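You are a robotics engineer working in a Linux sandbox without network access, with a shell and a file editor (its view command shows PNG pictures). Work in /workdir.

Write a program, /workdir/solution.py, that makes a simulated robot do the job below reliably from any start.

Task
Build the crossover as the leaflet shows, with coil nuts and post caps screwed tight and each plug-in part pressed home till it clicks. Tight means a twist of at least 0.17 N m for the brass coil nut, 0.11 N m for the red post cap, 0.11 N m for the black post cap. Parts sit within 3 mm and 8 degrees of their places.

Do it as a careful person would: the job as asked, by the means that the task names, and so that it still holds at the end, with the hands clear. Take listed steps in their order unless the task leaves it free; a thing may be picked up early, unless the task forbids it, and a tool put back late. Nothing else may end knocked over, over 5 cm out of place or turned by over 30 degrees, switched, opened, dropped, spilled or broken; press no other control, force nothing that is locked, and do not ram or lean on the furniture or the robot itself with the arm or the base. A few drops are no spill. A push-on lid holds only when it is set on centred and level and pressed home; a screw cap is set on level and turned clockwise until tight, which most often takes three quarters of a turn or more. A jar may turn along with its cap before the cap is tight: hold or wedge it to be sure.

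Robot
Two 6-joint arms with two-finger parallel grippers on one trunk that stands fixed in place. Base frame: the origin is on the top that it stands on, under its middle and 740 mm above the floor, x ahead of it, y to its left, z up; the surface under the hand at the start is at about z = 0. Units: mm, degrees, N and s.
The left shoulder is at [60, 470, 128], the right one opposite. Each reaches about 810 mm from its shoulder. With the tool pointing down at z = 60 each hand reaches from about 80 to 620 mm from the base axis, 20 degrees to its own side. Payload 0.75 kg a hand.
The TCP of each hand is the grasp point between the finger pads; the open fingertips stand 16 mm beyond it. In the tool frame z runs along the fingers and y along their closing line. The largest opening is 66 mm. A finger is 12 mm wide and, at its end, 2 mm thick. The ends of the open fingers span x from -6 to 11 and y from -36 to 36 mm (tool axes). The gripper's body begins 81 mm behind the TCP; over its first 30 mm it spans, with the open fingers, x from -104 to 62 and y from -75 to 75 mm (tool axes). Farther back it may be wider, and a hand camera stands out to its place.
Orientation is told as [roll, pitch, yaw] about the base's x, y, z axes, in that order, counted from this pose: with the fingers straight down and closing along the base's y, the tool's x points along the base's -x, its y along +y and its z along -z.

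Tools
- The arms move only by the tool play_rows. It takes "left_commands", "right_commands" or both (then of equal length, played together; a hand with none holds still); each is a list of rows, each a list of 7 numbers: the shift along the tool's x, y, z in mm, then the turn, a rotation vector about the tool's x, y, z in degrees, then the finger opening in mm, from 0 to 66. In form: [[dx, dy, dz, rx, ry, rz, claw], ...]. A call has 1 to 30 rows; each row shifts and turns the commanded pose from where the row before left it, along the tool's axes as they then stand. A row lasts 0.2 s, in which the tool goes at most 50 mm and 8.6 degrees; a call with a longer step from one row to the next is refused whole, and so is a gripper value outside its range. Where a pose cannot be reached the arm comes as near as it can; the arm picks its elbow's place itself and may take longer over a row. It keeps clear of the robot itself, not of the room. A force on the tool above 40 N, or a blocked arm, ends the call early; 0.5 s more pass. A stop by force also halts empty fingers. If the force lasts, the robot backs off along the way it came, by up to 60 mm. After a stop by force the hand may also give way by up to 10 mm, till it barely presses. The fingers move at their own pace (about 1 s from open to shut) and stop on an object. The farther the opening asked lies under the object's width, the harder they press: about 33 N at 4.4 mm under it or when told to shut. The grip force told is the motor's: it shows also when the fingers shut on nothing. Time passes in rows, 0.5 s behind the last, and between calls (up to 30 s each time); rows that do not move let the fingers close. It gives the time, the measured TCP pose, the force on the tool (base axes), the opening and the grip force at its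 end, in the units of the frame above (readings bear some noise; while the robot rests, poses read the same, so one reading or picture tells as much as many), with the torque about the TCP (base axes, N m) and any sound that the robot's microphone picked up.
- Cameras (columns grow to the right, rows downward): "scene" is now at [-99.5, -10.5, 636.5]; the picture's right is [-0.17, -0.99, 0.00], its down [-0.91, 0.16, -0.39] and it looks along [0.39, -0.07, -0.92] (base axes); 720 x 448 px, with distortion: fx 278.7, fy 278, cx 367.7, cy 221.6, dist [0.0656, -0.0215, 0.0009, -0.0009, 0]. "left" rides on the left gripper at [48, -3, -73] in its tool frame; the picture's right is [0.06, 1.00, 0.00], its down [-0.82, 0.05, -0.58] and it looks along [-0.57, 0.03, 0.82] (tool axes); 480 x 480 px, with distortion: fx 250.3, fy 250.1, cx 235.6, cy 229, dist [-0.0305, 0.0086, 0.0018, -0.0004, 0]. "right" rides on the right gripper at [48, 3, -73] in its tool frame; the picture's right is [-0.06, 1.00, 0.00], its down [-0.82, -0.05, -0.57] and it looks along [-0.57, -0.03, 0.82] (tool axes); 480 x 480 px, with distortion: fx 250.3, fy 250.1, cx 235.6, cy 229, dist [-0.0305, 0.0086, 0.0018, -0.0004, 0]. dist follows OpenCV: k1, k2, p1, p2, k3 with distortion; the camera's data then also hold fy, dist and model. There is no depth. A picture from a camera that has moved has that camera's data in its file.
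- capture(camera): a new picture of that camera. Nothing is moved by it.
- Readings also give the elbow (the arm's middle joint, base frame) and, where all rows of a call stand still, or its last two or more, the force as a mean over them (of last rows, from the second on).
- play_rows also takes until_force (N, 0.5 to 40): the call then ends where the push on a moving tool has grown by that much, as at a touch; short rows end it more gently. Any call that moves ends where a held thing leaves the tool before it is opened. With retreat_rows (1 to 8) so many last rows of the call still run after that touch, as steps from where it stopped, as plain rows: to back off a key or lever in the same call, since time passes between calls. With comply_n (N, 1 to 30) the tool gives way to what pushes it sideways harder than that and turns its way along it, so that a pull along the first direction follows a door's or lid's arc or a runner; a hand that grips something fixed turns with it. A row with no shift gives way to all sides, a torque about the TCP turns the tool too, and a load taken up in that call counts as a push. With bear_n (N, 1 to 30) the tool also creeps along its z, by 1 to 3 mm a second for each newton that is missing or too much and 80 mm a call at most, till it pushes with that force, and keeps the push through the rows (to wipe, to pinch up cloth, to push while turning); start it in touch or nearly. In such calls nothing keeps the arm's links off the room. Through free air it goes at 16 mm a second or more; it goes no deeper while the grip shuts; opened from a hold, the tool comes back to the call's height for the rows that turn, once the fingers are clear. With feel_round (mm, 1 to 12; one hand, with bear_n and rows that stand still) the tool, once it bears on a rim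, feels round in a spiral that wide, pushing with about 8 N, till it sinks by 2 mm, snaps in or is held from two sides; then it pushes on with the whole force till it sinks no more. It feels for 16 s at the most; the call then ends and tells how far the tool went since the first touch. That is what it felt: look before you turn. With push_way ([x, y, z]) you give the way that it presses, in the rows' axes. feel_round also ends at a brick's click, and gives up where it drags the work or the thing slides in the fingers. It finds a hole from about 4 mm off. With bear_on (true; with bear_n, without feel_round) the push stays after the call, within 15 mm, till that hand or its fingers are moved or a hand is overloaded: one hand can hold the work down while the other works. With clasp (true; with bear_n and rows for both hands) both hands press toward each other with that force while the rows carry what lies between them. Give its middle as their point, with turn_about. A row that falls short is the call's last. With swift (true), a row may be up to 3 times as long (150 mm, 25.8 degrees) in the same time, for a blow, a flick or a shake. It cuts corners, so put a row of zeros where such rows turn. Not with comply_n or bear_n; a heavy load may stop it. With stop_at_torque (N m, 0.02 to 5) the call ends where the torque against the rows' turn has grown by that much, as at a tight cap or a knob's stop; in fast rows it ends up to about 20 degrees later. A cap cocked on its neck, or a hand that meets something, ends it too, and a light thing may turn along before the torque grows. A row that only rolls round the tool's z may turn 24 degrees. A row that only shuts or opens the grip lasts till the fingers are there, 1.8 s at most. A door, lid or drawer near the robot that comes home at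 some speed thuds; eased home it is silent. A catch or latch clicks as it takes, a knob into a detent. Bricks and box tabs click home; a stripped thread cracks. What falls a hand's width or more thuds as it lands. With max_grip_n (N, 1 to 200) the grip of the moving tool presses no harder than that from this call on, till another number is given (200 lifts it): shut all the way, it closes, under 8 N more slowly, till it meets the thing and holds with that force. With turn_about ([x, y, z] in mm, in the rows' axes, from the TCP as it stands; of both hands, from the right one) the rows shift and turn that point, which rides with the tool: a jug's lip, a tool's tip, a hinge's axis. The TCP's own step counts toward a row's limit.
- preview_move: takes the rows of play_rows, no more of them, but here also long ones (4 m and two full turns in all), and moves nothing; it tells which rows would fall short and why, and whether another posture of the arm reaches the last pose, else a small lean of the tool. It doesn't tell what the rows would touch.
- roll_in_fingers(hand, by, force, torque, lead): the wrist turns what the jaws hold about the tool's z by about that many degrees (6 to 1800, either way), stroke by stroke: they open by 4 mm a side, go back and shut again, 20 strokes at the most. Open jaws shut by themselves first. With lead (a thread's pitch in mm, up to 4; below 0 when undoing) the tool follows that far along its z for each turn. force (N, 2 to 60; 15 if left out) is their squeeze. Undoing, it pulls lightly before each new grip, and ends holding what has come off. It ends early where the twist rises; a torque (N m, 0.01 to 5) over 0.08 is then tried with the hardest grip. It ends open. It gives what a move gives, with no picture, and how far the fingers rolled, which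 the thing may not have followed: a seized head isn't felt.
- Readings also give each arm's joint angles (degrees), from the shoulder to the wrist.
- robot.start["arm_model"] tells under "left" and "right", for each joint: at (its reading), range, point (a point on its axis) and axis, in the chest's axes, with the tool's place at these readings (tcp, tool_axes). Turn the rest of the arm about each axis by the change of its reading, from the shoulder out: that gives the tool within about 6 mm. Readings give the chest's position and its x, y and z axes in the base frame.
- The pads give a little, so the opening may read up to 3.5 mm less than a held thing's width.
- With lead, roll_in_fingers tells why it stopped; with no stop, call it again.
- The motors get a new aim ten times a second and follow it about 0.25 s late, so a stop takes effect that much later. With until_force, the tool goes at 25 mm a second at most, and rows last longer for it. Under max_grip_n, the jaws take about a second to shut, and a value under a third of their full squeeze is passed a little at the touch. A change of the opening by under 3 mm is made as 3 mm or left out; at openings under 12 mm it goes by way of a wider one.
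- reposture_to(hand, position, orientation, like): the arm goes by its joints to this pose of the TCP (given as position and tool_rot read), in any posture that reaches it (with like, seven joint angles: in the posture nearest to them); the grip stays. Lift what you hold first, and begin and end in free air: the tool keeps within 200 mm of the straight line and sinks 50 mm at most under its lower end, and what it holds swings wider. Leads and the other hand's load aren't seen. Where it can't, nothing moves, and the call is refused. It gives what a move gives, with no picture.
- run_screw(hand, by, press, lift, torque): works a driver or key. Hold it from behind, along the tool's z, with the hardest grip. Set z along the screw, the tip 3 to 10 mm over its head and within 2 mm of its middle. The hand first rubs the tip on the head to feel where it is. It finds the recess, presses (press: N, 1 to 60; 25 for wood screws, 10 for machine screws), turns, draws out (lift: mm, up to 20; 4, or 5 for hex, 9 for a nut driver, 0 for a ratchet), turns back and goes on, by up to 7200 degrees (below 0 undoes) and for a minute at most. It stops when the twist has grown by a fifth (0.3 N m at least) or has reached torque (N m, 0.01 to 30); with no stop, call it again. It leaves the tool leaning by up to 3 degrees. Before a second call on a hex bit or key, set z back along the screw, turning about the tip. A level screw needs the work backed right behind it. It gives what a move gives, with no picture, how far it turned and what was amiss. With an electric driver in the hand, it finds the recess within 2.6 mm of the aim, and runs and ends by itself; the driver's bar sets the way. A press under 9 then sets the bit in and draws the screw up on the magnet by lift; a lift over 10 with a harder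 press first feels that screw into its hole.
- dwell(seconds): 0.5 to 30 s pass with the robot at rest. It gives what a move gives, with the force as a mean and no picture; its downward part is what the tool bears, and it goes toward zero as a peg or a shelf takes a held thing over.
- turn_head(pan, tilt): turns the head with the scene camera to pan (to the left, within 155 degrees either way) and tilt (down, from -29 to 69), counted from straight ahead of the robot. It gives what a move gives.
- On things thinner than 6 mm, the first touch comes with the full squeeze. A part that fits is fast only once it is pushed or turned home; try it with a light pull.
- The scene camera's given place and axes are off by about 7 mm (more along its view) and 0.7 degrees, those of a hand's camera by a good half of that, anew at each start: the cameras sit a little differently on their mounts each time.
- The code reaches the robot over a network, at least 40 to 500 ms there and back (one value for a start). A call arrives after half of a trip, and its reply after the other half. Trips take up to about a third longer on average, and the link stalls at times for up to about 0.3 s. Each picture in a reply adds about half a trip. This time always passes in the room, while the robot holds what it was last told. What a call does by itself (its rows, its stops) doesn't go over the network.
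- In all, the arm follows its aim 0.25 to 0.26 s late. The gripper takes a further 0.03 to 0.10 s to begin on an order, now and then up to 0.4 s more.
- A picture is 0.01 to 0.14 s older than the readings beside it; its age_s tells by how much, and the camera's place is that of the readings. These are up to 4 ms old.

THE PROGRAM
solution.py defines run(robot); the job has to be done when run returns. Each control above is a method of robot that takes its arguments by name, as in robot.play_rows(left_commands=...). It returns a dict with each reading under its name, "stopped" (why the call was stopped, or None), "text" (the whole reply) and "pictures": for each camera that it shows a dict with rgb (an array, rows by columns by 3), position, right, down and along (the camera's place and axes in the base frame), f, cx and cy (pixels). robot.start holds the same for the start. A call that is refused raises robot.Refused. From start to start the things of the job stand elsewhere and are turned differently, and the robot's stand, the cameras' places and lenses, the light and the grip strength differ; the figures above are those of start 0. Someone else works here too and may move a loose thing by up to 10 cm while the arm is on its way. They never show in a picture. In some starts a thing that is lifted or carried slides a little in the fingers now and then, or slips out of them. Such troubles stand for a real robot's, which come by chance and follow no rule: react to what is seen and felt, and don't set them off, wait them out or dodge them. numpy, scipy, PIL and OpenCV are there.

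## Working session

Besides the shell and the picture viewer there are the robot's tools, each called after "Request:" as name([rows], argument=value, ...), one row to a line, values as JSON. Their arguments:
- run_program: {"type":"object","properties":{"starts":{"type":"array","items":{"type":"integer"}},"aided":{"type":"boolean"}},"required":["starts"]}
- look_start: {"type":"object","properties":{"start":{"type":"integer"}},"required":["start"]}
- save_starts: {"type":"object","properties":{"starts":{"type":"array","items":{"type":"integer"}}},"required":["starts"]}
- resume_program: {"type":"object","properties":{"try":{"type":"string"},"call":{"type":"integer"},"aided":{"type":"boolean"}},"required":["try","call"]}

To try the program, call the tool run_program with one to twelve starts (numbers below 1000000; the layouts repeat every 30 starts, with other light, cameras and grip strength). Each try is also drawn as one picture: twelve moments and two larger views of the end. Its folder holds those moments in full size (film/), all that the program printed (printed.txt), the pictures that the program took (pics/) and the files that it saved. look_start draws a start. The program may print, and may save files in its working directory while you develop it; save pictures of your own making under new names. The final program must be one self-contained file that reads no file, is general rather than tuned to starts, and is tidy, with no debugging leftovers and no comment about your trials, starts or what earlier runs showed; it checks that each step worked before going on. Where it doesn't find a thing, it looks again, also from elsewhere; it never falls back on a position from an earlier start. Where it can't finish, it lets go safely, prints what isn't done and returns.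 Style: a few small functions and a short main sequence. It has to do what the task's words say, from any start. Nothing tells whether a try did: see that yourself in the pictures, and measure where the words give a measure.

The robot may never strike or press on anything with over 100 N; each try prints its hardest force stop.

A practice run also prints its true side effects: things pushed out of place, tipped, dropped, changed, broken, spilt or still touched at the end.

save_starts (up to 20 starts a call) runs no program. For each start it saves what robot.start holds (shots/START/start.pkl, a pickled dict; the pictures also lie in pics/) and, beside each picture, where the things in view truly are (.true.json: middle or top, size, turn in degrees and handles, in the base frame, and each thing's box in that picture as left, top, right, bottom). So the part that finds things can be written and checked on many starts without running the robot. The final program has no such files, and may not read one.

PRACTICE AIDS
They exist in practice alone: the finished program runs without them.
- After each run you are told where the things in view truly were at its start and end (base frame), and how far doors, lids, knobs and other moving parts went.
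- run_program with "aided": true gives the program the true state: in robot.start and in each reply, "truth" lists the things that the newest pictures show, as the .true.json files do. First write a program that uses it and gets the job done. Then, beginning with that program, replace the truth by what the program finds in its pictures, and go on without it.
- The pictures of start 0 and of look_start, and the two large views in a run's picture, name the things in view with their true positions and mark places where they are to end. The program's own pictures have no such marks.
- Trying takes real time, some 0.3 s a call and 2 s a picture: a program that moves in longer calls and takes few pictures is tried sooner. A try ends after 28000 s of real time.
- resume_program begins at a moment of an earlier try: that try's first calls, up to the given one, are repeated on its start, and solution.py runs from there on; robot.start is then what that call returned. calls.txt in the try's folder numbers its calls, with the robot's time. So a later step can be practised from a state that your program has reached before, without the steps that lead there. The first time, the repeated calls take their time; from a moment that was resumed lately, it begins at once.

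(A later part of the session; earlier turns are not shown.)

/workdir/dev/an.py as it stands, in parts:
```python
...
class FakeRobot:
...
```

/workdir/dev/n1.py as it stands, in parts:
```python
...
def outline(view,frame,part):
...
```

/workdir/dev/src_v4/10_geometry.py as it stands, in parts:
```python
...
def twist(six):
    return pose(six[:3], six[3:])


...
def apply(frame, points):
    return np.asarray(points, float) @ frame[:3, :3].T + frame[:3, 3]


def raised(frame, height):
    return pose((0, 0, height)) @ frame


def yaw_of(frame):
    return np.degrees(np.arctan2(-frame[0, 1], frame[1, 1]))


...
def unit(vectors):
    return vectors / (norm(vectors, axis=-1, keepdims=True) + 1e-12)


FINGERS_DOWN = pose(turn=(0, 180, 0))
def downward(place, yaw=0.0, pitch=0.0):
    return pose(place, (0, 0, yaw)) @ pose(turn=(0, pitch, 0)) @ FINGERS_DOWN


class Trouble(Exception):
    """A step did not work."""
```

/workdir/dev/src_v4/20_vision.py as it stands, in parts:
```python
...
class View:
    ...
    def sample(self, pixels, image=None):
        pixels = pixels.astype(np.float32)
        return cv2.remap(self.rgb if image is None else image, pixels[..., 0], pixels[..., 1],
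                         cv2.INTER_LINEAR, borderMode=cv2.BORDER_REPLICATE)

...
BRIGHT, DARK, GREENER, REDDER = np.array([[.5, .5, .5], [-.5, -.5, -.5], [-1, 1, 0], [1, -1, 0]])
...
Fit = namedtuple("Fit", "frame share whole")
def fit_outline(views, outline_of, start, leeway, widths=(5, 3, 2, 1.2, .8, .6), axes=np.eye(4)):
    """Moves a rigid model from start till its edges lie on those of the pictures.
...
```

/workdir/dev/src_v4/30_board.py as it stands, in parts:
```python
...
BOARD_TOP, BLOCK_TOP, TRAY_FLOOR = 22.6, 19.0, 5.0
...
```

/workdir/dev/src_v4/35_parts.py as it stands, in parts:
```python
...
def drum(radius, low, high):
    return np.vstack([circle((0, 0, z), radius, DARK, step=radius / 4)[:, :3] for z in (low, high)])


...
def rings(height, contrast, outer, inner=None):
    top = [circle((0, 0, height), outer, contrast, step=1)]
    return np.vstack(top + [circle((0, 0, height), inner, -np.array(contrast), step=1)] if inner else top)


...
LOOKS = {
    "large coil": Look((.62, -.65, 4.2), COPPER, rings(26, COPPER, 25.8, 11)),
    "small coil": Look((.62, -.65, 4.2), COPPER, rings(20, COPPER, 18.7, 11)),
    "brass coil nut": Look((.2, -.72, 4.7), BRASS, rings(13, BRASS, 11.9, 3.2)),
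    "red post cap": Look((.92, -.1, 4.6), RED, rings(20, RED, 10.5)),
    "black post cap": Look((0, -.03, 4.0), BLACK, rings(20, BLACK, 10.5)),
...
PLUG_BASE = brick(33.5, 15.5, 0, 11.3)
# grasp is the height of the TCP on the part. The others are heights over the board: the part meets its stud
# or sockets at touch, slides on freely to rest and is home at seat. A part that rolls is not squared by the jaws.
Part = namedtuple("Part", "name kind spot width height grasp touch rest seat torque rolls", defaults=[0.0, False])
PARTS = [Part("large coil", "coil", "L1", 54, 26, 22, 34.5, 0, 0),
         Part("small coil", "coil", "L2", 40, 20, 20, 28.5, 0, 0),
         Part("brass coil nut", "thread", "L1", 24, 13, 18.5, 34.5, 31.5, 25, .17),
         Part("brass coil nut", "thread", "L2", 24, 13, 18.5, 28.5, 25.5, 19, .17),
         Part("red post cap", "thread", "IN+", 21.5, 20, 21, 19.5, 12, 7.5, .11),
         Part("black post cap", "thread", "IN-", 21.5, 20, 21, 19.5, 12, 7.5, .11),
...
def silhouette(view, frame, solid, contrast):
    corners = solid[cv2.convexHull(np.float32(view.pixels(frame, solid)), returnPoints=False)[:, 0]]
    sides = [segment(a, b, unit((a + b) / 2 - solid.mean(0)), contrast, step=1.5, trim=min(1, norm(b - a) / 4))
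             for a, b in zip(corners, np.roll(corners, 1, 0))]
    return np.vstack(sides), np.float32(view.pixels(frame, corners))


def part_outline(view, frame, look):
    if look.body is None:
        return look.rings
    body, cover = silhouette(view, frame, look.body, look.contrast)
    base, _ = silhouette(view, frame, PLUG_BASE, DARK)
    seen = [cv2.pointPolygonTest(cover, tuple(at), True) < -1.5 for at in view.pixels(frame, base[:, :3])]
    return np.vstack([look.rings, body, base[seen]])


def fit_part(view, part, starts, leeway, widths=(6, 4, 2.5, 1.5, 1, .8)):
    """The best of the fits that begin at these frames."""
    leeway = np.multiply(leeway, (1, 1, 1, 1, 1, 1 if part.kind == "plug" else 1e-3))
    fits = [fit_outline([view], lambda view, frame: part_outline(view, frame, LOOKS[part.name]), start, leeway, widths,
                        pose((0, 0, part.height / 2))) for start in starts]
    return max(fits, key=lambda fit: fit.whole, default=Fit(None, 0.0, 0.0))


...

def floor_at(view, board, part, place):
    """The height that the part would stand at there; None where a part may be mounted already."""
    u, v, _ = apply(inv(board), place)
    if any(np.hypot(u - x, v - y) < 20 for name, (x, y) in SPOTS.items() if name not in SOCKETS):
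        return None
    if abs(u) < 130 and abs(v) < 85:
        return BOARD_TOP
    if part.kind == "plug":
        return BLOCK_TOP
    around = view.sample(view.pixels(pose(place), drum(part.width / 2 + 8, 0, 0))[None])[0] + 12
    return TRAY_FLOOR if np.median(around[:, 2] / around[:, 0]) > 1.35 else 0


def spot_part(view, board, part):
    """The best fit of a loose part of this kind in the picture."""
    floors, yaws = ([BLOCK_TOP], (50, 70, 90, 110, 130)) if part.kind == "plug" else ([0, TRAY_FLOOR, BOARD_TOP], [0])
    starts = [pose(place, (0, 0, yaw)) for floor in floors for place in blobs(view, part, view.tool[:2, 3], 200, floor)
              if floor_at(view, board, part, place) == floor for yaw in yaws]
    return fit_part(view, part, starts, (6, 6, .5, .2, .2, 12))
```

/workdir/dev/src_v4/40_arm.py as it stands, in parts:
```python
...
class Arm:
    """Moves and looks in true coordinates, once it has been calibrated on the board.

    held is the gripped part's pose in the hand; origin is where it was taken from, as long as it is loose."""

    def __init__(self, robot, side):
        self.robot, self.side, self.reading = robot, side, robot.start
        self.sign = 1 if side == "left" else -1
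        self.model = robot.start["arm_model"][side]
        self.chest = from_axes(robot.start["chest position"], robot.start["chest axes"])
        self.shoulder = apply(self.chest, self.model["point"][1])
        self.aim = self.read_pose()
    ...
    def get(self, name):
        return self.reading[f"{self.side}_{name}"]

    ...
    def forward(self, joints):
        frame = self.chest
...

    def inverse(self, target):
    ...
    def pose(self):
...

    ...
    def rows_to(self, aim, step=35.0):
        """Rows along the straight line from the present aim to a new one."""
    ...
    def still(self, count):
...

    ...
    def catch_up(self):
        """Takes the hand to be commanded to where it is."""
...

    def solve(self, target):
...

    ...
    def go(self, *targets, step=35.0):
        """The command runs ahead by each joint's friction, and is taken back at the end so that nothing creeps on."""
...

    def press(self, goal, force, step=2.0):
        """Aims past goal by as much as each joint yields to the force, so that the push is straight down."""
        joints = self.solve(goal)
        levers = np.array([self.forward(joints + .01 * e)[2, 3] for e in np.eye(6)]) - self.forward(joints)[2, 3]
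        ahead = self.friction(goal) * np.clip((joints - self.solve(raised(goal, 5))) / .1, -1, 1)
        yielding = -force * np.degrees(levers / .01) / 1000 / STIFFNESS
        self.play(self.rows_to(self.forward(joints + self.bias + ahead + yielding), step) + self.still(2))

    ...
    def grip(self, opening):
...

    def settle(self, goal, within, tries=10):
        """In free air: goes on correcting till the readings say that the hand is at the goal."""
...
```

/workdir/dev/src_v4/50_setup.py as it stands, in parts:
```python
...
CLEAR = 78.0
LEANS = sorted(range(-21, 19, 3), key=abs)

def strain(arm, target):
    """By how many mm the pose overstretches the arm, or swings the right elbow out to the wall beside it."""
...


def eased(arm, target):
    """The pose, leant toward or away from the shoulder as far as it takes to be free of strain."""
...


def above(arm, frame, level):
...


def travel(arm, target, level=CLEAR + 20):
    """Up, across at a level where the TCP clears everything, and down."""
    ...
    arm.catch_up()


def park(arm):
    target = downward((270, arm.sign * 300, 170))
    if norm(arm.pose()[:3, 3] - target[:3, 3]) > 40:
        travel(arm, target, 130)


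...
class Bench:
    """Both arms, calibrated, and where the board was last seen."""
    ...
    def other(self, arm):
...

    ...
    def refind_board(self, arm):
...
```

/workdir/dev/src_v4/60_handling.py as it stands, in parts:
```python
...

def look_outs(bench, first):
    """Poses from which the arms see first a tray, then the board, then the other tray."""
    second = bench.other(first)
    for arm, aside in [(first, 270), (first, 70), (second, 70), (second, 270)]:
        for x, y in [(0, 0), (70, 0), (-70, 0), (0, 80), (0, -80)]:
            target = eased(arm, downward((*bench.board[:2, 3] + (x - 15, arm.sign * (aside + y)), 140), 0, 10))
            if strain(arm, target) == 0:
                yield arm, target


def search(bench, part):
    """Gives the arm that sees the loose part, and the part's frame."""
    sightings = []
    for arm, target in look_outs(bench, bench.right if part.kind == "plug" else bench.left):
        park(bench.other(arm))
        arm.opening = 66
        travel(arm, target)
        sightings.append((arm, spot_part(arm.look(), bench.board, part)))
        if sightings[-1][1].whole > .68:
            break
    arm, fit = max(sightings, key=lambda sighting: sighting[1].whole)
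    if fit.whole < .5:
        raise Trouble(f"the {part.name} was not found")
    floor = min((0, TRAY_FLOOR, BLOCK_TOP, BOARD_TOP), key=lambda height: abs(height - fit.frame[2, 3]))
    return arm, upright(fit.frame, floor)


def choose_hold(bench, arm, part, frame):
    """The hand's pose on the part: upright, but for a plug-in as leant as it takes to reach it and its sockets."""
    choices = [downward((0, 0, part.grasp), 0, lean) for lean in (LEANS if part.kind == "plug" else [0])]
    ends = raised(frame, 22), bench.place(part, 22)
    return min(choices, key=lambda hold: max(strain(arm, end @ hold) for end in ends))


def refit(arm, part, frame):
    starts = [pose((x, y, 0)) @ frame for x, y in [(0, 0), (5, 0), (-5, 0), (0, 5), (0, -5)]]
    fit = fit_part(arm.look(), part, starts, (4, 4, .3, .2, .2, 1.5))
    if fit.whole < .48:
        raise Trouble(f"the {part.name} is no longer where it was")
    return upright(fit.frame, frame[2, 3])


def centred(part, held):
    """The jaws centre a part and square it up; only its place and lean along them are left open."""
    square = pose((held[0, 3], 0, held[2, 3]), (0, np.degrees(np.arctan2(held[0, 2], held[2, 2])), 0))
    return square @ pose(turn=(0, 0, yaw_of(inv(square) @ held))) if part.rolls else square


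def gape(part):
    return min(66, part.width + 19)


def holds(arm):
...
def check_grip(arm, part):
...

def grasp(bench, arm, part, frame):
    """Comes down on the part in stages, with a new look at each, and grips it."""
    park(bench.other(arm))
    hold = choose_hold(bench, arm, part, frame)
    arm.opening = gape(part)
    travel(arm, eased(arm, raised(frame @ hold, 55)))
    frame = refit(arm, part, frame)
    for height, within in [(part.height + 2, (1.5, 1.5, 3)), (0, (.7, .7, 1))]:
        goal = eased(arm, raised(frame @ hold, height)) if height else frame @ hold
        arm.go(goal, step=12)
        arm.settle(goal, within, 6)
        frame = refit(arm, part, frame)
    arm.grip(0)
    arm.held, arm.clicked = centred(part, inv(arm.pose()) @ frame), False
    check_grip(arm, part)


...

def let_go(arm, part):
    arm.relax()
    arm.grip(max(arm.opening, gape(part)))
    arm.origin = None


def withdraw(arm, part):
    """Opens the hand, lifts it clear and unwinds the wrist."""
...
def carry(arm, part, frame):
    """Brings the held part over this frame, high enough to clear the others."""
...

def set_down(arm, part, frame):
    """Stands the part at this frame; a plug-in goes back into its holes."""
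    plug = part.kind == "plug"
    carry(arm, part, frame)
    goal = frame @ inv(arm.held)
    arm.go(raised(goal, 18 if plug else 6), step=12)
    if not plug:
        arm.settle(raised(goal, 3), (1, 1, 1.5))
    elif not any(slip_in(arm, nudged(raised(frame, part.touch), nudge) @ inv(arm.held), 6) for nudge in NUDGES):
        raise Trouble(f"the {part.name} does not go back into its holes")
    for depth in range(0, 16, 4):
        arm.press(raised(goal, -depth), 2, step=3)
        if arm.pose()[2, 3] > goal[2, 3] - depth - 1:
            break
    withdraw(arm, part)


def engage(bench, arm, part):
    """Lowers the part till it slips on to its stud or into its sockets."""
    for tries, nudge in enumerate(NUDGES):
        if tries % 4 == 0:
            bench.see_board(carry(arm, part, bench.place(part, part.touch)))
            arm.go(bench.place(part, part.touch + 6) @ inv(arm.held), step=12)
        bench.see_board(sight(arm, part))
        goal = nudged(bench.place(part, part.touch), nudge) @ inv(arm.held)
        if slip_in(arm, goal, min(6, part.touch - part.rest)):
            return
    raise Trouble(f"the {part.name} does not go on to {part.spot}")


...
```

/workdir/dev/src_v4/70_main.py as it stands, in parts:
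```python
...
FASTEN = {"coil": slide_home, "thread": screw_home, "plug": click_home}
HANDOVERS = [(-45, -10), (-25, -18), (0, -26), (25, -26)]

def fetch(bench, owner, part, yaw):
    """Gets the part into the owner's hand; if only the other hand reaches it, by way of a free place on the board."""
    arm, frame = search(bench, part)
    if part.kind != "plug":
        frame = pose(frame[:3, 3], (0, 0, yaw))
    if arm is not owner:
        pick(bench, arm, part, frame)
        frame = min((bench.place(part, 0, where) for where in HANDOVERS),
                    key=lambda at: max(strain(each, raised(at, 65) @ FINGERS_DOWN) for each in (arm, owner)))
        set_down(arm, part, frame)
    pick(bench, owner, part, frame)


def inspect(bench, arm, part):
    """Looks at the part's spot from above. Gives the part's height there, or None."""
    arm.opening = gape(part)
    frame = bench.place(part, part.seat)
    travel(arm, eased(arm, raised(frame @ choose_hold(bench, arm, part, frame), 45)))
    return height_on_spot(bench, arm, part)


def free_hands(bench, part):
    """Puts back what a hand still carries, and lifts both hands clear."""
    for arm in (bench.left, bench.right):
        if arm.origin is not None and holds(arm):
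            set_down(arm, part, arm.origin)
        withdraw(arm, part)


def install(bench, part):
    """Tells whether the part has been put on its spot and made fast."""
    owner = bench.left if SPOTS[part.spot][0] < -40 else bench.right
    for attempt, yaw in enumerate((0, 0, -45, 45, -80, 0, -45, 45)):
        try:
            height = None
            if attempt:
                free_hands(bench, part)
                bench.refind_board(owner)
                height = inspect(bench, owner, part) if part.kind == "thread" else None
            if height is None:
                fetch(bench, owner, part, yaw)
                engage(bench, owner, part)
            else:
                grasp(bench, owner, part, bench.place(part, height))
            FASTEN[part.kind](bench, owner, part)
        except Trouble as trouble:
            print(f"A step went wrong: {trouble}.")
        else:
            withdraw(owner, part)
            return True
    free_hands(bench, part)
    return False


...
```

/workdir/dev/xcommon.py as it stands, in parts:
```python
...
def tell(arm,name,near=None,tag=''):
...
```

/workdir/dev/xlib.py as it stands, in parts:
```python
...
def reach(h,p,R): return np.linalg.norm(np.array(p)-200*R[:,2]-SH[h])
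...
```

View /workdir/pics/t1.png

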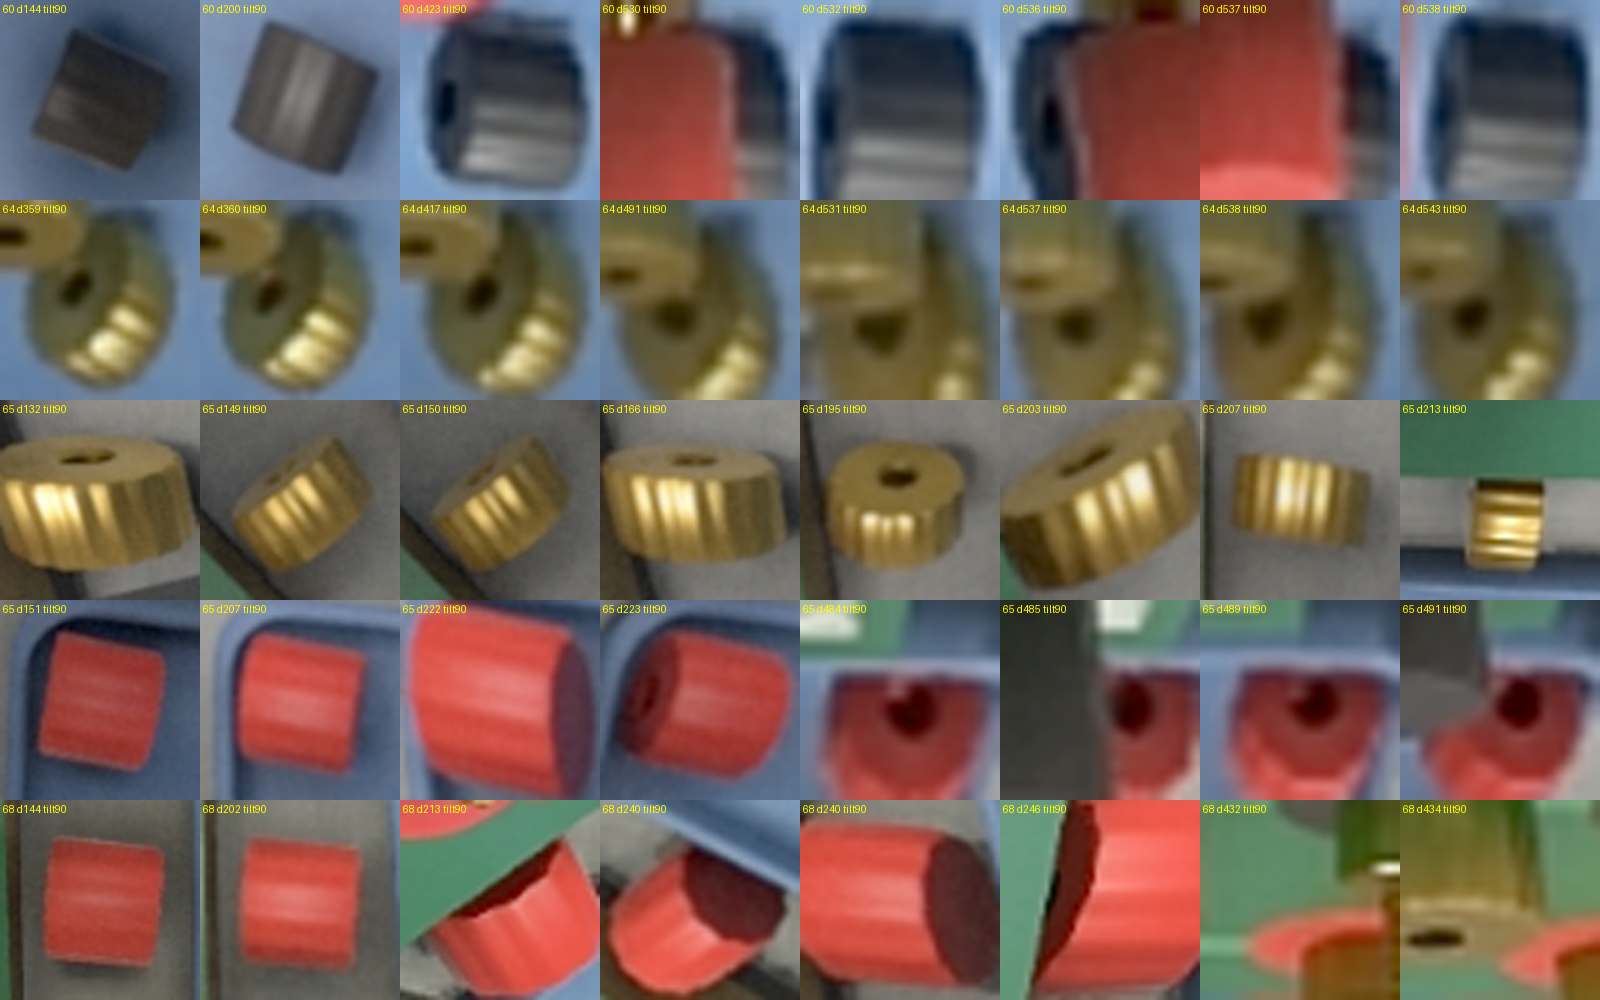

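```bash
cd /workdir/dev; python3 - <<'E'
import re
def sub(path, old, new):
    s=open(path).read(); assert s.count(old)==1,(path,old,s.count(old)); open(path,'w').write(s.replace(old,new))
P='src/35_parts.py'
s=open(P).read()
a=s.index('def part_outline'); b=s.index('def floor_at')
s=s[:a]+'''def part_outline(view, frame, part):
    look, eye = LOOKS[part.name], (inv(frame) @ view.pose)[2, 3]
    if look.body is None:
        return look.rings
    solids = silhouette(view, frame, look.body, look.contrast), silhouette(view, frame, PLUG_BASE, DARK)
    (front, cover), (back, _) = solids if eye > PLUG_BASE[-1, 2] else solids[::-1]
    seen = [cv2.pointPolygonTest(cover, tuple(at), True) < -1.5 for at in view.pixels(frame, back[:, :3])]
    return np.vstack([look.rings if eye > part.height else look.rings[:0], front, back[seen]])


def fit_part(views, part, starts, leeway, widths=(6, 4, 2.5, 1.5, 1, .8), outline=part_outline):
    """The best of the fits that begin at these frames."""
    fits = [fit_outline(views, lambda view, frame: outline(view, frame, part), start, leeway, widths,
                        pose((0, 0, part.height / 2))) for start in starts]
    return max(fits, key=lambda fit: fit.whole, default=Fit(None, 0.0, 0.0))


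def likeness(view, part, points):
    """How much the picture shows a patch of the part's colour and size at each point, and where it can tell."""
    look, pixels = LOOKS[part.name], view.pixels(np.eye(4), points)
    seen = view.sample(pixels, view.open) * (norm(points - view.pose[:3, 3], axis=-1) < 350)
    level = np.log(view.sample(pixels, cv2.GaussianBlur(view.rgb, (0, 0), 1)) + 12)
    colour = level @ np.array([(1, -1, 0), (0, -1, 1), (1 / 3, 1 / 3, 1 / 3)]).T
    like = np.exp(-.5 * norm((colour - look.colour) / (.25, .25, .8), axis=-1) ** 2) * seen
    like, rich, around = (cv2.GaussianBlur(image, (0, 0), part.width / narrow) for image, narrow in
                          [(like, 7), (level @ look.contrast, 7), (level @ look.contrast, 2.5)])
    return np.array([np.sqrt(np.maximum(like * (rich - around), 0)) * seen, seen])


def blobs(views, part, near, reach, heights):
    """Places at these heights, within reach of near, where the pictures agree on such a patch; the clearest first."""
    steps = np.arange(-reach - 40, reach + 41, 2.0)
    x, y = np.meshgrid(near[0] + steps, near[1] + steps)
    votes = [sum(likeness(view, part, np.stack([x, y, 0 * x + z], -1)) for view in views) for z in heights]
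    scores = np.array([score / (seen + 1) for score, seen in votes])
    score, places = scores.max(0), np.stack([x, y, np.take(heights, scores.argmax(0))], -1)
    peaks = (score == cv2.dilate(score, np.ones((9, 9)))) & (score > .07) & (np.hypot(x - near[0], y - near[1]) < reach)
    return places[peaks][np.argsort(-score[peaks])]


'''+s[b:]
a=s.index('def spot_part')
s=s[:a]+'''def spot_part(view, board, part):
    """The best fit of a loose part of this kind that stands upright in the picture."""
    floors, yaws = ([BLOCK_TOP], (50, 70, 90, 110, 130)) if part.kind == "plug" else ([0, TRAY_FLOOR, BOARD_TOP], [0])
    starts = [pose((x, y, floor), (0, 0, yaw)) for floor in floors
              for x, y, _ in blobs([view], part, view.tool[:2, 3], 200, [floor + .75 * part.height])[:8]
              if floor_at(view, board, part, (x, y, floor)) == floor for yaw in yaws]
    return fit_part([view], part, starts, (6, 6, .5, .2, .2, 12))


def body_of(part):
    return LOOKS[part.name].body if part.kind == "plug" else drum(part.width / 2 - .2, 0, part.height)


def fallen_outline(view, frame, part):
    if part.kind == "plug":
        return part_outline(view, frame, part)
    return silhouette(view, frame, body_of(part), LOOKS[part.name].contrast)[0]


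def fit_fallen(views, part, place):
    """The best fit of the part in any posture, with its coloured body near this place."""
    tilts, spins = (range(0, 181, 45), range(0, 180, 45)) if part.kind == "plug" else ((0, 45, 90), [0])
    leeway, rough = (6, 6, 6, 15, 15, 15), []
    for yaw in range(0, 360, 30):
        starts = [pose(place, (0, 0, yaw)) @ pose(turn=(tilt, 0, 0)) @ pose(-body_of(part).mean(0), (0, 0, spin))
                  for tilt in tilts for spin in spins]
        rough.append(fit_part(views, part, starts, leeway, (7, 4, 2.5), fallen_outline).frame)
    return fit_part(views, part, rough, leeway, (3, 2, 1.5, 1.2, 1), fallen_outline)


def right_way_up(views, part, frame):
    """A coil or nut is alike at both ends. A cap has its hole underneath."""
    ends = [frame, frame @ pose((0, 0, part.height), (180, 0, 0))]
    if not part.closed:
        return frame if part.kind == "plug" else max(ends, key=lambda end: end[2, 2])
    view, end = min(((view, end) for view in views for end in (0, 1)),
                    key=lambda pair: unit((inv(ends[pair[1]]) @ pair[0].pose)[:3, 3])[2])
    hole, face = (view.sample(view.pixels(ends[end], drum(radius, 0, 0))[None])[0].mean(1) for radius in (1.5, 7))
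    return ends[end] if hole.min() < .7 * np.median(face) else ends[1 - end]


'''
open(P,'w').write(s)
sub(P,'''A part that rolls is not squared by the jaws.
Part = namedtuple("Part", "name kind spot width height grasp touch rest seat torque rolls", defaults=[0.0, False])''',
'''A part that rolls is not squared by the jaws.
Part = namedtuple("Part", "name kind spot width height grasp touch rest seat torque closed rolls",
                  defaults=[0.0, False, False])''')
s=open(P).read().replace('7.5, .11)','7.5, .11, closed=True)'); open(P,'w').write(s)

P='src/40_arm.py'
sub(P,'''    def press(self, goal''','''    def swing(self, target):
        """Goes there by the joints, so that the wrist rolls the way that it has room for."""
        joints, goal = self.inverse(self.read_pose()), self.solve(target)
        goal[5] = (goal[5] + 180) % 360 - 180
        steps = np.linspace(joints, goal, int(abs(goal - joints).max() / 6) + 2)[1:]
        self.play([row for step in steps for row in self.rows_to(self.forward(step + self.bias))] + self.still(2))
        self.catch_up()

    def press(self, goal''')
sub(P,"held is the gripped part's pose in the hand; origin is where it was taken from, as long as it is loose.","held is the gripped part's pose in the hand; origin is where the hand can put it back, as long as it is loose.")
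sub('src/50_setup.py','range(-21, 19, 3)','range(-30, 19, 3)')

P='src/60_handling.py'
s=open(P).read()
a=s.index('def choose_hold'); b=s.index('def gape')
s=s[:a]+'''def choose_hold(bench, arm, part, frame):
    """The hand's pose on the part: upright, but for a plug-in as leant as it takes to reach it and its sockets."""
    if part.kind != "plug":
        return downward((0, 0, part.grasp))
    ends = raised(frame, 22), bench.place(part, 22)
    return min((downward((0, 0, part.grasp), 90 + 90 * arm.sign, lean) for lean in LEANS),
               key=lambda hold: max(strain(arm, end @ hold) for end in ends))


def refit(arm, part, frame, leeway):
    starts = [frame @ pose((x, y, 0)) for x, y in [(0, 0), (5, 0), (-5, 0), (0, 5), (0, -5)]]
    fit = fit_part([arm.look()], part, starts, leeway)
    if fit.whole < .48:
        raise Trouble(f"the {part.name} is no longer where it was")
    return fit.frame


def centred(part, held):
    """The jaws centre a part and square it up; only its place and lean along them are left open."""
    square = pose((held[0, 3], 0, held[2, 3]), (0, np.degrees(np.arctan2(held[0, 2], held[2, 2])), 0))
    yaw = yaw_of(inv(square) @ held)
    return square @ pose(turn=(0, 0, yaw if part.rolls else 180 * round(yaw / 180)))


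'''+s[b:]
a=s.index('def grasp'); b=s.index('def let_go')
s=s[:a]+'''def close_in(arm, part, frame, hold, leeway):
    """Comes on to the part from over its top in stages, with a new look at each, and grips it."""
    frame = refit(arm, part, frame, leeway)
    for height, within in [(part.height + 2, (1.5, 1.5, 3)), (0, (.7, .7, 1))]:
        goal = eased(arm, frame @ raised(hold, height)) if height else frame @ hold
        arm.go(goal, step=12)
        arm.settle(goal, within, 6)
        frame = refit(arm, part, frame, leeway)
    arm.grip(0)
    arm.held, arm.clicked = centred(part, inv(arm.pose()) @ frame), False
    check_grip(arm, part)


def grasp(bench, arm, part, frame):
    park(bench.other(arm))
    hold = choose_hold(bench, arm, part, frame)
    arm.opening = gape(part)
    travel(arm, eased(arm, frame @ raised(hold, 55)))
    close_in(arm, part, frame, hold, (4, 4, .2, .1, .1, 1.5))


def pick(bench, arm, part, frame):
    grasp(bench, arm, part, frame)
    arm.origin = arm.pose()
    arm.go(raised(arm.pose(), 18), step=5)
    check_grip(arm, part)


'''+s[b:]
a=s.index('def set_down'); b=s.index('def engage')
s=s[:a]+'''def set_down(arm, part, goal):
    """Lowers the hand toward goal till the part stands on something, and lets go of it."""
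    arm.go(raised(goal, 16), step=12)
    arm.settle(raised(goal, 16), (.5, .5, 2))
    for height in range(12, -16, -4):
        arm.press(raised(goal, height), 2, step=3)
        if arm.pose()[2, 3] > goal[2, 3] + height + 2:
            break
    withdraw(arm, part)


'''+s[b:]
s=s.replace('fit_part(view,','fit_part([view],')
open(P,'w').write(s)

open('src/65_fallen.py','w').write('''# ---------------------------------------------------------------- parts that have fallen

HEIGHTS = np.arange(8.0, 64, 6)
BULK = [(x, y, -81) for x in (-104, 62) for y in (-75, 75)]
MEETING = (260, 0, 200)


def examine(bench, part, place):
    """Looks at the place from three sides. Gives the arm that did, and how well the part fits there."""
    arm = min(bench.left, bench.right, key=lambda each: norm(place - each.shoulder))
    park(bench.other(arm))
    away, views = place - arm.shoulder, []
    for yaw in np.degrees(np.arctan2(away[1], away[0])) + (-60, 0, 60):
        target = eased(arm, downward((*place[:2], CLEAR + 20), yaw) @ pose((55, 0, 0)))
        if strain(arm, target) == 0:
            travel(arm, target)
            views.append(arm.look())
    places = blobs(views, part, place, 16, HEIGHTS) if len(views) > 1 else []
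    fit = fit_fallen(views, part, places[0]) if len(places) else Fit(None, 0.0, 0.0)
    return arm, right_way_up(views, part, fit.frame) if fit.whole > .66 else None


def hunt(bench, part):
    """Like search, but for a part that may lie anywhere and anyhow."""
    views = [view for _, view in look_outs(bench, bench.left)]
    mounted = [bench.place(other, 0)[:2, 3] for other in PARTS[:PARTS.index(part)] if other.name == part.name]
    for place in blobs(views, part, bench.board[:2, 3], 420, HEIGHTS[::2])[:20]:
        if all(norm(place[:2] - taken) > 15 for taken in mounted):
            arm, frame = examine(bench, part, place)
            if frame is not None:
                return arm, frame
    raise Trouble(f"the {part.name} was not found")


def twins(part, frame):
    """The frames in which the part looks just the same."""
    return [frame @ pose(turn=(0, 0, spin)) for spin in range(0, 360, 180 if part.kind == "plug" else 10)]


def awkwardness(arm, target):
    """Little where the wrist is not twisted and the gripper's body stands high."""
    twisted = -unit(arm.shoulder - target[:3, 3]) @ target[:3, 0]
    return 5 * strain(arm, target) + 8 * twisted - apply(target, BULK)[:, 2].min()


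def side_holds(part, by_faces):
    """Poses of a hand on the part that leave room for the other hand to take it from the top."""
    plug, tips = part.kind == "plug", pose((-3.8, 0, -12))
    middle = pose((0, 0, PLUG_BASE[:, 2].mean() if plug else part.height / 2))
    if by_faces and not plug:
        return [middle @ pose(turn=(0, 90, 0)) @ downward((0, 0, 0), yaw) @ tips for yaw in (90, -90)]
    across = [middle @ pose(turn=(turn, 0, 0)) @ downward((0, 0, 0), yaw) @ tips
              for turn in range(90, 181, 15) for yaw in (90, -90)]
    return across + [middle @ pose((14.5, 0, 0), (0, 90, 0)) @ FINGERS_DOWN @ tips] * plug


def pick_fallen(arm, part, frame, by_faces):
    holds_ = side_holds(part, by_faces and frame[2, 2] > -.7)
    frame, hold = min(((twin, hold) for twin in twins(part, frame) for hold in holds_),
                      key=lambda pair: awkwardness(arm, pair[0] @ pair[1]))
    width = np.ptp(apply(inv(hold), PLUG_BASE if part.kind == "plug" else body_of(part))[:, 1])
    goal, arm.opening = frame @ hold, min(66, width + 11)
    near = goal @ pose((0, 0, -16))
    arm.swing(above(arm, near, CLEAR + 30))
    arm.go(raised(near, 20))
    arm.settle(raised(near, 20), (1, 1, 3))
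    arm.go(near, goal, step=6)
    arm.press(goal, 1)
    arm.grip(0)
    arm.origin, arm.held = arm.pose(), inv(arm.pose()) @ frame
    arm.go(raised(goal, 18), step=5)
    if abs(arm.get("finger_gap") - width) > 4:
        raise Trouble(f"the {part.name} is not gripped as it should be")
    arm.go(above(arm, arm.pose(), CLEAR + 80))


def hand_over(bench, giver, part):
    """Turns a part that is held from the side or from below toward the other hand, which takes it from the top."""
    taker, lean = bench.other(giver), np.degrees(np.arccos(np.clip(-giver.held[2, 2], -1, 1))) / 2
    offers = [pose(MEETING, (-giver.sign * lean, 0, 0)) @ downward((0, 0, 0), -giver.sign * yaw)
              for yaw in (90, 0, 180, -90)]
    giver.swing(max(offers, key=lambda offer: round((offer @ giver.held)[2, 2], 1)))
    frame = giver.pose() @ giver.held
    hold = choose_hold(bench, taker, part, frame)
    frame = max(frame, frame @ pose(turn=(0, 0, 180)), key=lambda twin: (twin @ hold)[:3, 0] @ (-1, taker.sign, -1))
    taker.opening = gape(part)
    taker.swing(frame @ raised(hold, 65))
    close_in(taker, part, frame, hold, (3, 3, 3, 2, 2, 3))
    giver.origin, taker.origin = None, rest_place(bench, part) @ inv(taker.held)
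    giver.grip(min(66, giver.get("finger_gap") + 16))
    giver.go(giver.pose() @ pose((0, 0, -60)), step=12)
    giver.swing(parking(giver))
    taker.swing(downward((MEETING[0], taker.sign * 120, 160), -taker.sign * 60))
    check_grip(taker, part)
    return taker


''')
P='src/60_handling.py'
s=open(P).read()
a=s.index('def look_outs'); b=s.index('    arm, fit = max(sightings')
s=s[:a]+'''def look_outs(bench, first):
    """Takes pictures of a tray, then of the board, then of the other tray. Gives each with its arm."""
    second = bench.other(first)
    for arm, aside in [(first, 270), (first, 70), (second, 70), (second, 270)]:
        park(bench.other(arm))
        arm.opening = 66
        for x, y in [(0, 0), (70, 0), (-70, 0), (0, 80), (0, -80)]:
            target = eased(arm, downward((*bench.board[:2, 3] + (x - 15, arm.sign * (aside + y)), 140), 0, 10))
            if strain(arm, target) == 0:
                travel(arm, target)
                yield arm, arm.look()


def search(bench, part):
    """Gives the arm that sees the loose part stand upright, and the part's frame."""
    sightings = []
    for arm, view in look_outs(bench, bench.right if part.kind == "plug" else bench.left):
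        sightings.append((arm, spot_part(view, bench.board, part)))
        if sightings[-1][1].whole > .68:
            break
'''+s[b:]
open(P,'w').write(s)
sub('src/50_setup.py','''def park(arm):
    target = downward((270, arm.sign * 300, 170))
    if norm(arm.pose()[:3, 3] - target[:3, 3]) > 40:
        travel(arm, target, 130)''','''def parking(arm):
    return downward((270, arm.sign * 300, 170))


def park(arm):
    if norm((arm.pose() - parking(arm))[:3, 3]) > 40:
        travel(arm, parking(arm), 130)''')

P='src/70_main.py'
s=open(P).read()
a=s.index('def fetch'); b=s.index('def inspect')
s=s[:a]+'''def rest_place(bench, part):
    """Where the part can be stood for the time being: a plug-in on its sockets, the others where both hands reach."""
    if part.kind == "plug":
        return bench.place(part, part.rest)
    return min((bench.place(part, 0, where) for where in HANDOVERS),
               key=lambda at: max(strain(arm, raised(at, 65) @ FINGERS_DOWN) for arm in (bench.left, bench.right)))


def fetch(bench, owner, part, attempt):
    """Gets the part into a hand that reaches its spot, and gives that hand's arm."""
    arm, frame = hunt(bench, part) if attempt % 4 else search(bench, part)
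    if frame[2, 2] < .7:
        pick_fallen(arm, part, frame, by_faces=attempt % 2)
        arm = hand_over(bench, arm, part)
    else:
        wanted = 90 if part.kind == "plug" else (0, 0, -45, 45, -80)[attempt % 5]
        pick(bench, arm, part, max(twins(part, frame), key=lambda twin: np.cos(np.radians(yaw_of(twin) - wanted))))
    if arm is owner or part.kind == "plug":
        return arm
    frame = rest_place(bench, part)
    carry(arm, part, frame)
    set_down(arm, part, frame @ inv(arm.held))
    pick(bench, owner, part, frame)
    return owner


'''+s[b:]
s=s.replace('''            set_down(arm, part, arm.origin)
''','''            arm.swing(above(arm, arm.pose(), CLEAR + 50))
            arm.swing(above(arm, arm.origin, CLEAR + 50))
            set_down(arm, part, arm.origin)
''')
a=s.index('    for attempt, yaw in'); b=s.index('    free_hands(bench, part)\n    return False')
s=s[:a]+'''    for attempt in range(10):
        try:
            arm, height = owner, None
            if attempt:
                free_hands(bench, part)
                bench.refind_board(owner)
                height = inspect(bench, owner, part) if part.kind == "thread" else None
            if height is None:
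                arm = fetch(bench, owner, part, attempt)
                engage(bench, arm, part)
            else:
                grasp(bench, arm, part, bench.place(part, height))
            FASTEN[part.kind](bench, arm, part)
        except Trouble as trouble:
            print(f"A step went wrong: {trouble}.")
        else:
            withdraw(arm, part)
            return True
'''+s[b:]
open(P,'w').write(s)
E
./build.sh xnone.py; python3 lint.py
cat > n3.py <<'E'
# kinematics of the hand-over, offline
from ds import *
R=FakeRobot(0); R.Refused=Exception
class Sim(Arm):
    def __init__(s,*a): super().__init__(*a); s.q=Arm.joints(s); s.trace=[]
    def joints(s): return getattr(s,'q',None) if hasattr(s,'q') else Arm.joints(s)
    def read_pose(s): return s.forward(s.joints())
    def play(s,rows,**o):
        T=s.forward(s.q)
        for r in rows:
            T=T@twist(r[:6]); s.q=s.inverse(T); s.trace.append(np.r_[s.q,T[:3,3]])
L,Rr=Sim(R,'left'),Sim(R,'right'); B=Bench.__new__(Bench); B.left,B.right=L,Rr; B.board=pose((340,-25,22.6),(0,0,-90))
def rep(a,tag):
    t=np.array(a.trace); a.trace=[]; print('   ',tag,a.side[0],'end',a.q.round(),'max|j4| %.0f j5 %.0f..%.0f minabs %.0f max|j7| %.0f j3 %.0f j2 %.0f minz %.0f'%(abs(t[:,3]).max(),t[:,4].min(),t[:,4].max(),abs(t[:,4]).min(),abs(t[:,5]).max(),t[:,2].max(),t[:,1].min(),t[:,8].min()))
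for giver in (L,Rr):
  taker=B.other(giver)
  for part,faces,idx in [(PARTS[11],0,[0,1,6,7,12,13,14]),(PARTS[4],1,[0,1])]:
    for i in idx:
        hold=side_holds(part,faces)[i]; giver.held=inv(hold)
        giver.swing(parking(giver)); taker.swing(parking(taker)); giver.swing(downward((300,giver.sign*100,150),-giver.sign*50)); giver.trace=[]; taker.trace=[]
        lean=np.degrees(np.arccos(np.clip(-giver.held[2,2],-1,1)))/2; print(part.name,i,'lean',round(lean))
        offers=[pose(MEETING,(-giver.sign*lean,0,0))@downward((0,0,0),-giver.sign*yaw) for yaw in (90,0,180,-90)]
        giver.swing(max(offers,key=lambda offer: round((offer@giver.held)[2,2],1))); rep(giver,'offer')
        frame=giver.pose()@giver.held; h=choose_hold(B,taker,part,frame)
        frame=max(frame,frame@pose(turn=(0,0,180)),key=lambda twin:(twin@h)[:3,0]@(-1,taker.sign,-1))
        taker.swing(frame@raised(h,65)); taker.go(frame@h); rep(taker,'take ')
        giver.go(giver.pose()@pose((0,0,-60))); giver.swing(parking(giver)); taker.swing(downward((MEETING[0],taker.sign*120,160),-taker.sign*60)); rep(giver,'back '); rep(taker,'back ')
E
python3 n3.py 2>&1 | head -90
```

```text
unused {'run'}
long [583, 1156] 1157 lines
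orange fuse 0 lean 45
    offer l end [ 59.   7.  98.  35.  40. -51.] max|j4| 35 j5 40..77 minabs 40 max|j7| 51 j3 98 j2 7 minz 150
    take  r end [ 57.   5. 101.  36.  40.  36.] max|j4| 37 j5 40..75 minabs 40 max|j7| 39 j3 116 j2 -15 minz 173
    back  l end [ 39. -15. 118.   0.  78.  39.] max|j4| 35 j5 40..78 minabs 40 max|j7| 51 j3 118 j2 -15 minz 170
    back  r end [60.  9. 91.  0. 80.  0.] max|j4| 34 j5 43..80 minabs 43 max|j7| 33 j3 101 j2 5 minz 159
orange fuse 1 lean 45
    offer l end [ 59.   7.  98.  35.  40. 128.] max|j4| 35 j5 40..79 minabs 40 max|j7| 128 j3 98 j2 7 minz 150
    take  r end [ 57.   3. 102.  36.  41.  36.] max|j4| 36 j5 41..76 minabs 41 max|j7| 39 j3 116 j2 -15 minz 173
    back  l end [ 39. -15. 118.   0.  78.  39.] max|j4| 35 j5 40..78 minabs 40 max|j7| 129 j3 118 j2 -15 minz 170
    back  r end [60.  9. 91.  0. 80.  0.] max|j4| 34 j5 44..80 minabs 44 max|j7| 34 j3 101 j2 4 minz 160
orange fuse 6 lean 68
    offer l end [  55.    5.  114.   93.   32. -109.] max|j4| 93 j5 32..78 minabs 32 max|j7| 109 j3 114 j2 5 minz 145
    take  r end [ 53.   2. 118.  94.  34. -21.] max|j4| 94 j5 34..75 minabs 34 max|j7| 35 j3 125 j2 -15 minz 164
    back  l end [ 39. -15. 118.   0.  78.  39.] max|j4| 93 j5 32..78 minabs 32 max|j7| 109 j3 121 j2 -15 minz 165
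    back  r end [60.  9. 91.  0. 80.  0.] max|j4| 88 j5 37..80 minabs 37 max|j7| 20 j3 116 j2 3 minz 153
orange fuse 7 lean 67
    offer l end [ 55.   5. 114.  93.  32.  71.] max|j4| 93 j5 32..78 minabs 32 max|j7| 71 j3 114 j2 5 minz 145
    take  r end [ 52.   1. 118.  92.  34. -19.] max|j4| 92 j5 34..75 minabs 34 max|j7| 35 j3 124 j2 -15 minz 165
    back  l end [ 39. -15. 118.   0.  78.  39.] max|j4| 93 j5 32..78 minabs 32 max|j7| 76 j3 121 j2 -15 minz 165
    back  r end [60.  9. 91.  0. 80.  0.] max|j4| 86 j5 37..80 minabs 37 max|j7| 18 j3 116 j2 2 minz 154
orange fuse 12 lean 90
    offer l end [  53.   12.  122.  133.   55. -148.] max|j4| 133 j5 55..80 minabs 55 max|j7| 148 j3 122 j2 12 minz 136
    take  r end [ 51.  10. 127. 131.  58. -59.] max|j4| 131 j5 58..77 minabs 58 max|j7| 59 j3 137 j2 -15 minz 151
    back  l end [ 39. -15. 118.   0.  78.  39.] max|j4| 133 j5 55..78 minabs 55 max|j7| 148 j3 132 j2 -15 minz 154
    back  r end [60.  9. 91.  0. 80.  0.] max|j4| 125 j5 59..80 minabs 59 max|j7| 56 j3 125 j2 9 minz 143
orange fuse 13 lean 90
    offer l end [  53.   12.  122.  133.   55. -148.] max|j4| 133 j5 55..80 minabs 55 max|j7| 148 j3 122 j2 12 minz 136
    take  r end [ 51.  10. 127. 131.  58. -59.] max|j4| 131 j5 58..77 minabs 58 max|j7| 59 j3 137 j2 -15 minz 151
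    back  l end [ 39. -15. 118.   0.  78.  39.] max|j4| 133 j5 55..78 minabs 55 max|j7| 148 j3 132 j2 -15 minz 154
    back  r end [60.  9. 91.  0. 80.  0.] max|j4| 125 j5 59..80 minabs 59 max|j7| 56 j3 125 j2 9 minz 143
orange fuse 14 lean 45
    offer l end [ 59.   7.  98.  35.  40. 128.] max|j4| 35 j5 40..79 minabs 40 max|j7| 128 j3 98 j2 7 minz 150
    take  r end [ 56.   2. 105.  38.  40. -57.] max|j4| 38 j5 39..76 minabs 39 max|j7| 57 j3 117 j2 -15 minz 171
    back  l end [ 39. -15. 118.   0.  78.  39.] max|j4| 35 j5 40..78 minabs 40 max|j7| 129 j3 118 j2 -15 minz 170
    back  r end [60.  9. 91.  0. 80.  0.] max|j4| 34 j5 44..80 minabs 44 max|j7| 51 j3 104 j2 3 minz 158
red post cap 0 lean 45
    offer l end [  59.    7.   98.   35.   40. -141.] max|j4| 35 j5 40..79 minabs 40 max|j7| 141 j3 98 j2 7 minz 150
    take  r end [ 57.   5. 101.  37.  40. -54.] max|j4| 37 j5 40..76 minabs 40 max|j7| 54 j3 117 j2 -15 minz 172
    back  l end [ 39. -15. 118.   0.  78.  39.] max|j4| 35 j5 40..78 minabs 40 max|j7| 141 j3 118 j2 -15 minz 170
    back  r end [60.  9. 91.  0. 80.  0.] max|j4| 33 j5 44..80 minabs 44 max|j7| 49 j3 100 j2 5 minz 159
red post cap 1 lean 45
    offer l end [59.  7. 98. 35. 40. 38.] max|j4| 35 j5 40..78 minabs 40 max|j7| 38 j3 98 j2 7 minz 150
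    take  r end [ 58.   4. 102.  36.  40. -53.] max|j4| 36 j5 40..76 minabs 40 max|j7| 53 j3 117 j2 -15 minz 172
    back  l end [ 39. -15. 118.   0.  78.  39.] max|j4| 35 j5 40..78 minabs 40 max|j7| 39 j3 118 j2 -15 minz 170
    back  r end [60.  9. 91.  0. 80.  0.] max|j4| 32 j5 44..80 minabs 44 max|j7| 47 j3 101 j2 5 minz 159
orange fuse 0 lean 45
    offer r end [ 59.   7.  98.  35.  40. -51.] max|j4| 35 j5 40..77 minabs 40 max|j7| 51 j3 98 j2 7 minz 150
    take  l end [ 67.   1. 107.  -2.  24.  76.] max|j4| 3 j5 24..72 minabs 24 max|j7| 76 j3 117 j2 -15 minz 172
    back  r end [ 39. -16. 118.   0.  78.  39.] max|j4| 35 j5 40..78 minabs 40 max|j7| 51 j3 118 j2 -16 minz 170
    back  l end [60. 10. 91. -0. 80.  0.] max|j4| 2 j5 28..80 minabs 28 max|j7| 70 j3 106 j2 1 minz 158
orange fuse 1 lean 45
    offer r end [ 59.   7.  98.  35.  40. 128.] max|j4| 35 j5 40..79 minabs 40 max|j7| 128 j3 98 j2 7 minz 150
    take  l end [ 66.  -0. 108.  -1.  25.  75.] max|j4| 4 j5 25..72 minabs 25 max|j7| 75 j3 117 j2 -15 minz 173
    back  r end [ 39. -16. 118.   0.  78.  39.] max|j4| 35 j5 40..78 minabs 40 max|j7| 129 j3 118 j2 -16 minz 170
    back  l end [60. 10. 91. -0. 80.  0.] max|j4| 1 j5 29..80 minabs 29 max|j7| 69 j3 107 j2 0 minz 159
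orange fuse 6 lean 68
    offer r end [  55.    5.  114.   93.   32. -109.] max|j4| 93 j5 32..78 minabs 32 max|j7| 109 j3 114 j2 5 minz 145
    take  l end [ 63.  -2. 124. 146.  13. -66.] max|j4| 146 j5 13..74 minabs 13 max|j7| 66 j3 131 j2 -15 minz 167
    back  r end [ 39. -16. 118.   0.  78.  39.] max|j4| 93 j5 32..78 minabs 32 max|j7| 109 j3 121 j2 -16 minz 165
    back  l end [60. 10. 91. -0. 80.  0.] max|j4| 140 j5 15..80 minabs 15 max|j7| 64 j3 122 j2 -1 minz 157
orange fuse 7 lean 67
    offer r end [ 55.   5. 114.  94.  32.  71.] max|j4| 94 j5 32..78 minabs 32 max|j7| 71 j3 114 j2 5 minz 145
    take  l end [ 63.  -3. 124. 141.  12. -62.] max|j4| 141 j5 12..74 minabs 12 max|j7| 62 j3 131 j2 -15 minz 167
    back  r end [ 39. -16. 118.   0.  78.  39.] max|j4| 93 j5 32..78 minabs 32 max|j7| 76 j3 121 j2 -16 minz 165
    back  l end [60. 10. 91. -0. 80.  0.] max|j4| 135 j5 15..80 minabs 15 max|j7| 59 j3 122 j2 -2 minz 158
orange fuse 12 lean 90
    offer r end [  53.   12.  122.  133.   55. -149.] max|j4| 133 j5 55..80 minabs 55 max|j7| 149 j3 122 j2 12 minz 136
    take  l end [ 61.   6. 133. 166.  49. -81.] max|j4| 166 j5 49..77 minabs 49 max|j7| 81 j3 144 j2 -15 minz 156
    back  r end [ 39. -16. 118.   0.  78.  39.] max|j4| 133 j5 55..78 minabs 55 max|j7| 148 j3 132 j2 -16 minz 154
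    back  l end [60. 10. 91. -0. 80.  0.] max|j4| 160 j5 50..80 minabs 50 max|j7| 78 j3 131 j2 6 minz 149
orange fuse 13 lean 90
    offer r end [  53.   12.  122.  133.   55. -149.] max|j4| 133 j5 55..80 minabs 55 max|j7| 149 j3 122 j2 12 minz 136
    take  l end [ 61.   6. 133. 166.  49. -81.] max|j4| 166 j5 49..77 minabs 49 max|j7| 81 j3 144 j2 -15 minz 156
    back  r end [ 39. -16. 118.   0.  78.  39.] max|j4| 133 j5 55..78 minabs 55 max|j7| 148 j3 132 j2 -16 minz 154
    back  l end [60. 10. 91. -0. 80.  0.] max|j4| 160 j5 50..80 minabs 50 max|j7| 78 j3 131 j2 6 minz 149
orange fuse 14 lean 45
    offer r end [ 59.   7.  98.  35.  40. 128.] max|j4| 35 j5 40..79 minabs 40 max|j7| 128 j3 98 j2 7 minz 150
    take  l end [  52.    1.  117.   83.   33. -101.] max|j4| 83 j5 33..76 minabs 33 max|j7| 101 j3 119 j2 -15 minz 168
    back  r end [ 39. -16. 118.   0.  78.  39.] max|j4| 35 j5 40..78 minabs 40 max|j7| 129 j3 118 j2 -16 minz 170
    back  l end [60. 10. 91. -0. 80.  0.] max|j4| 78 j5 36..80 minabs 36 max|j7| 95 j3 116 j2 1 minz 153
red post cap 0 lean 45
    offer r end [59.  7. 98. 35. 40. 38.] max|j4| 35 j5 40..78 minabs 40 max|j7| 38 j3 98 j2 7 minz 150
    take  l end [ 58.   4. 102.  36.  40. -53.] max|j4| 36 j5 40..76 minabs 40 max|j7| 53 j3 117 j2 -15 minz 172
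    back  r end [ 39. -16. 118.   0.  78.  39.] max|j4| 35 j5 40..78 minabs 40 max|j7| 39 j3 118 j2 -16 minz 170
    back  l end [60. 10. 91.  0. 80.  0.] max|j4| 32 j5 44..80 minabs 44 max|j7| 47 j3 101 j2 5 minz 159
red post cap 1 lean 45
    offer r end [  59.    7.   98.   35.   40. -141.] max|j4| 35 j5 40..79 minabs 40 max|j7| 141 j3 98 j2 7 minz 150
    take  l end [ 57.   5. 101.  37.  40. -54.] max|j4| 37 j5 40..76 minabs 40 max|j7| 54 j3 117 j2 -15 minz 172
    back  r end [ 39. -16. 118.   0.  78.  39.] max|j4| 35 j5 40..78 minabs 40 max|j7| 141 j3 118 j2 -16 minz 170
    back  l end [60. 10. 91. -0. 80.  0.] max|j4| 33 j5 44..80 minabs 44 max|j7| 49 j3 100 j2 5 minz 159
```

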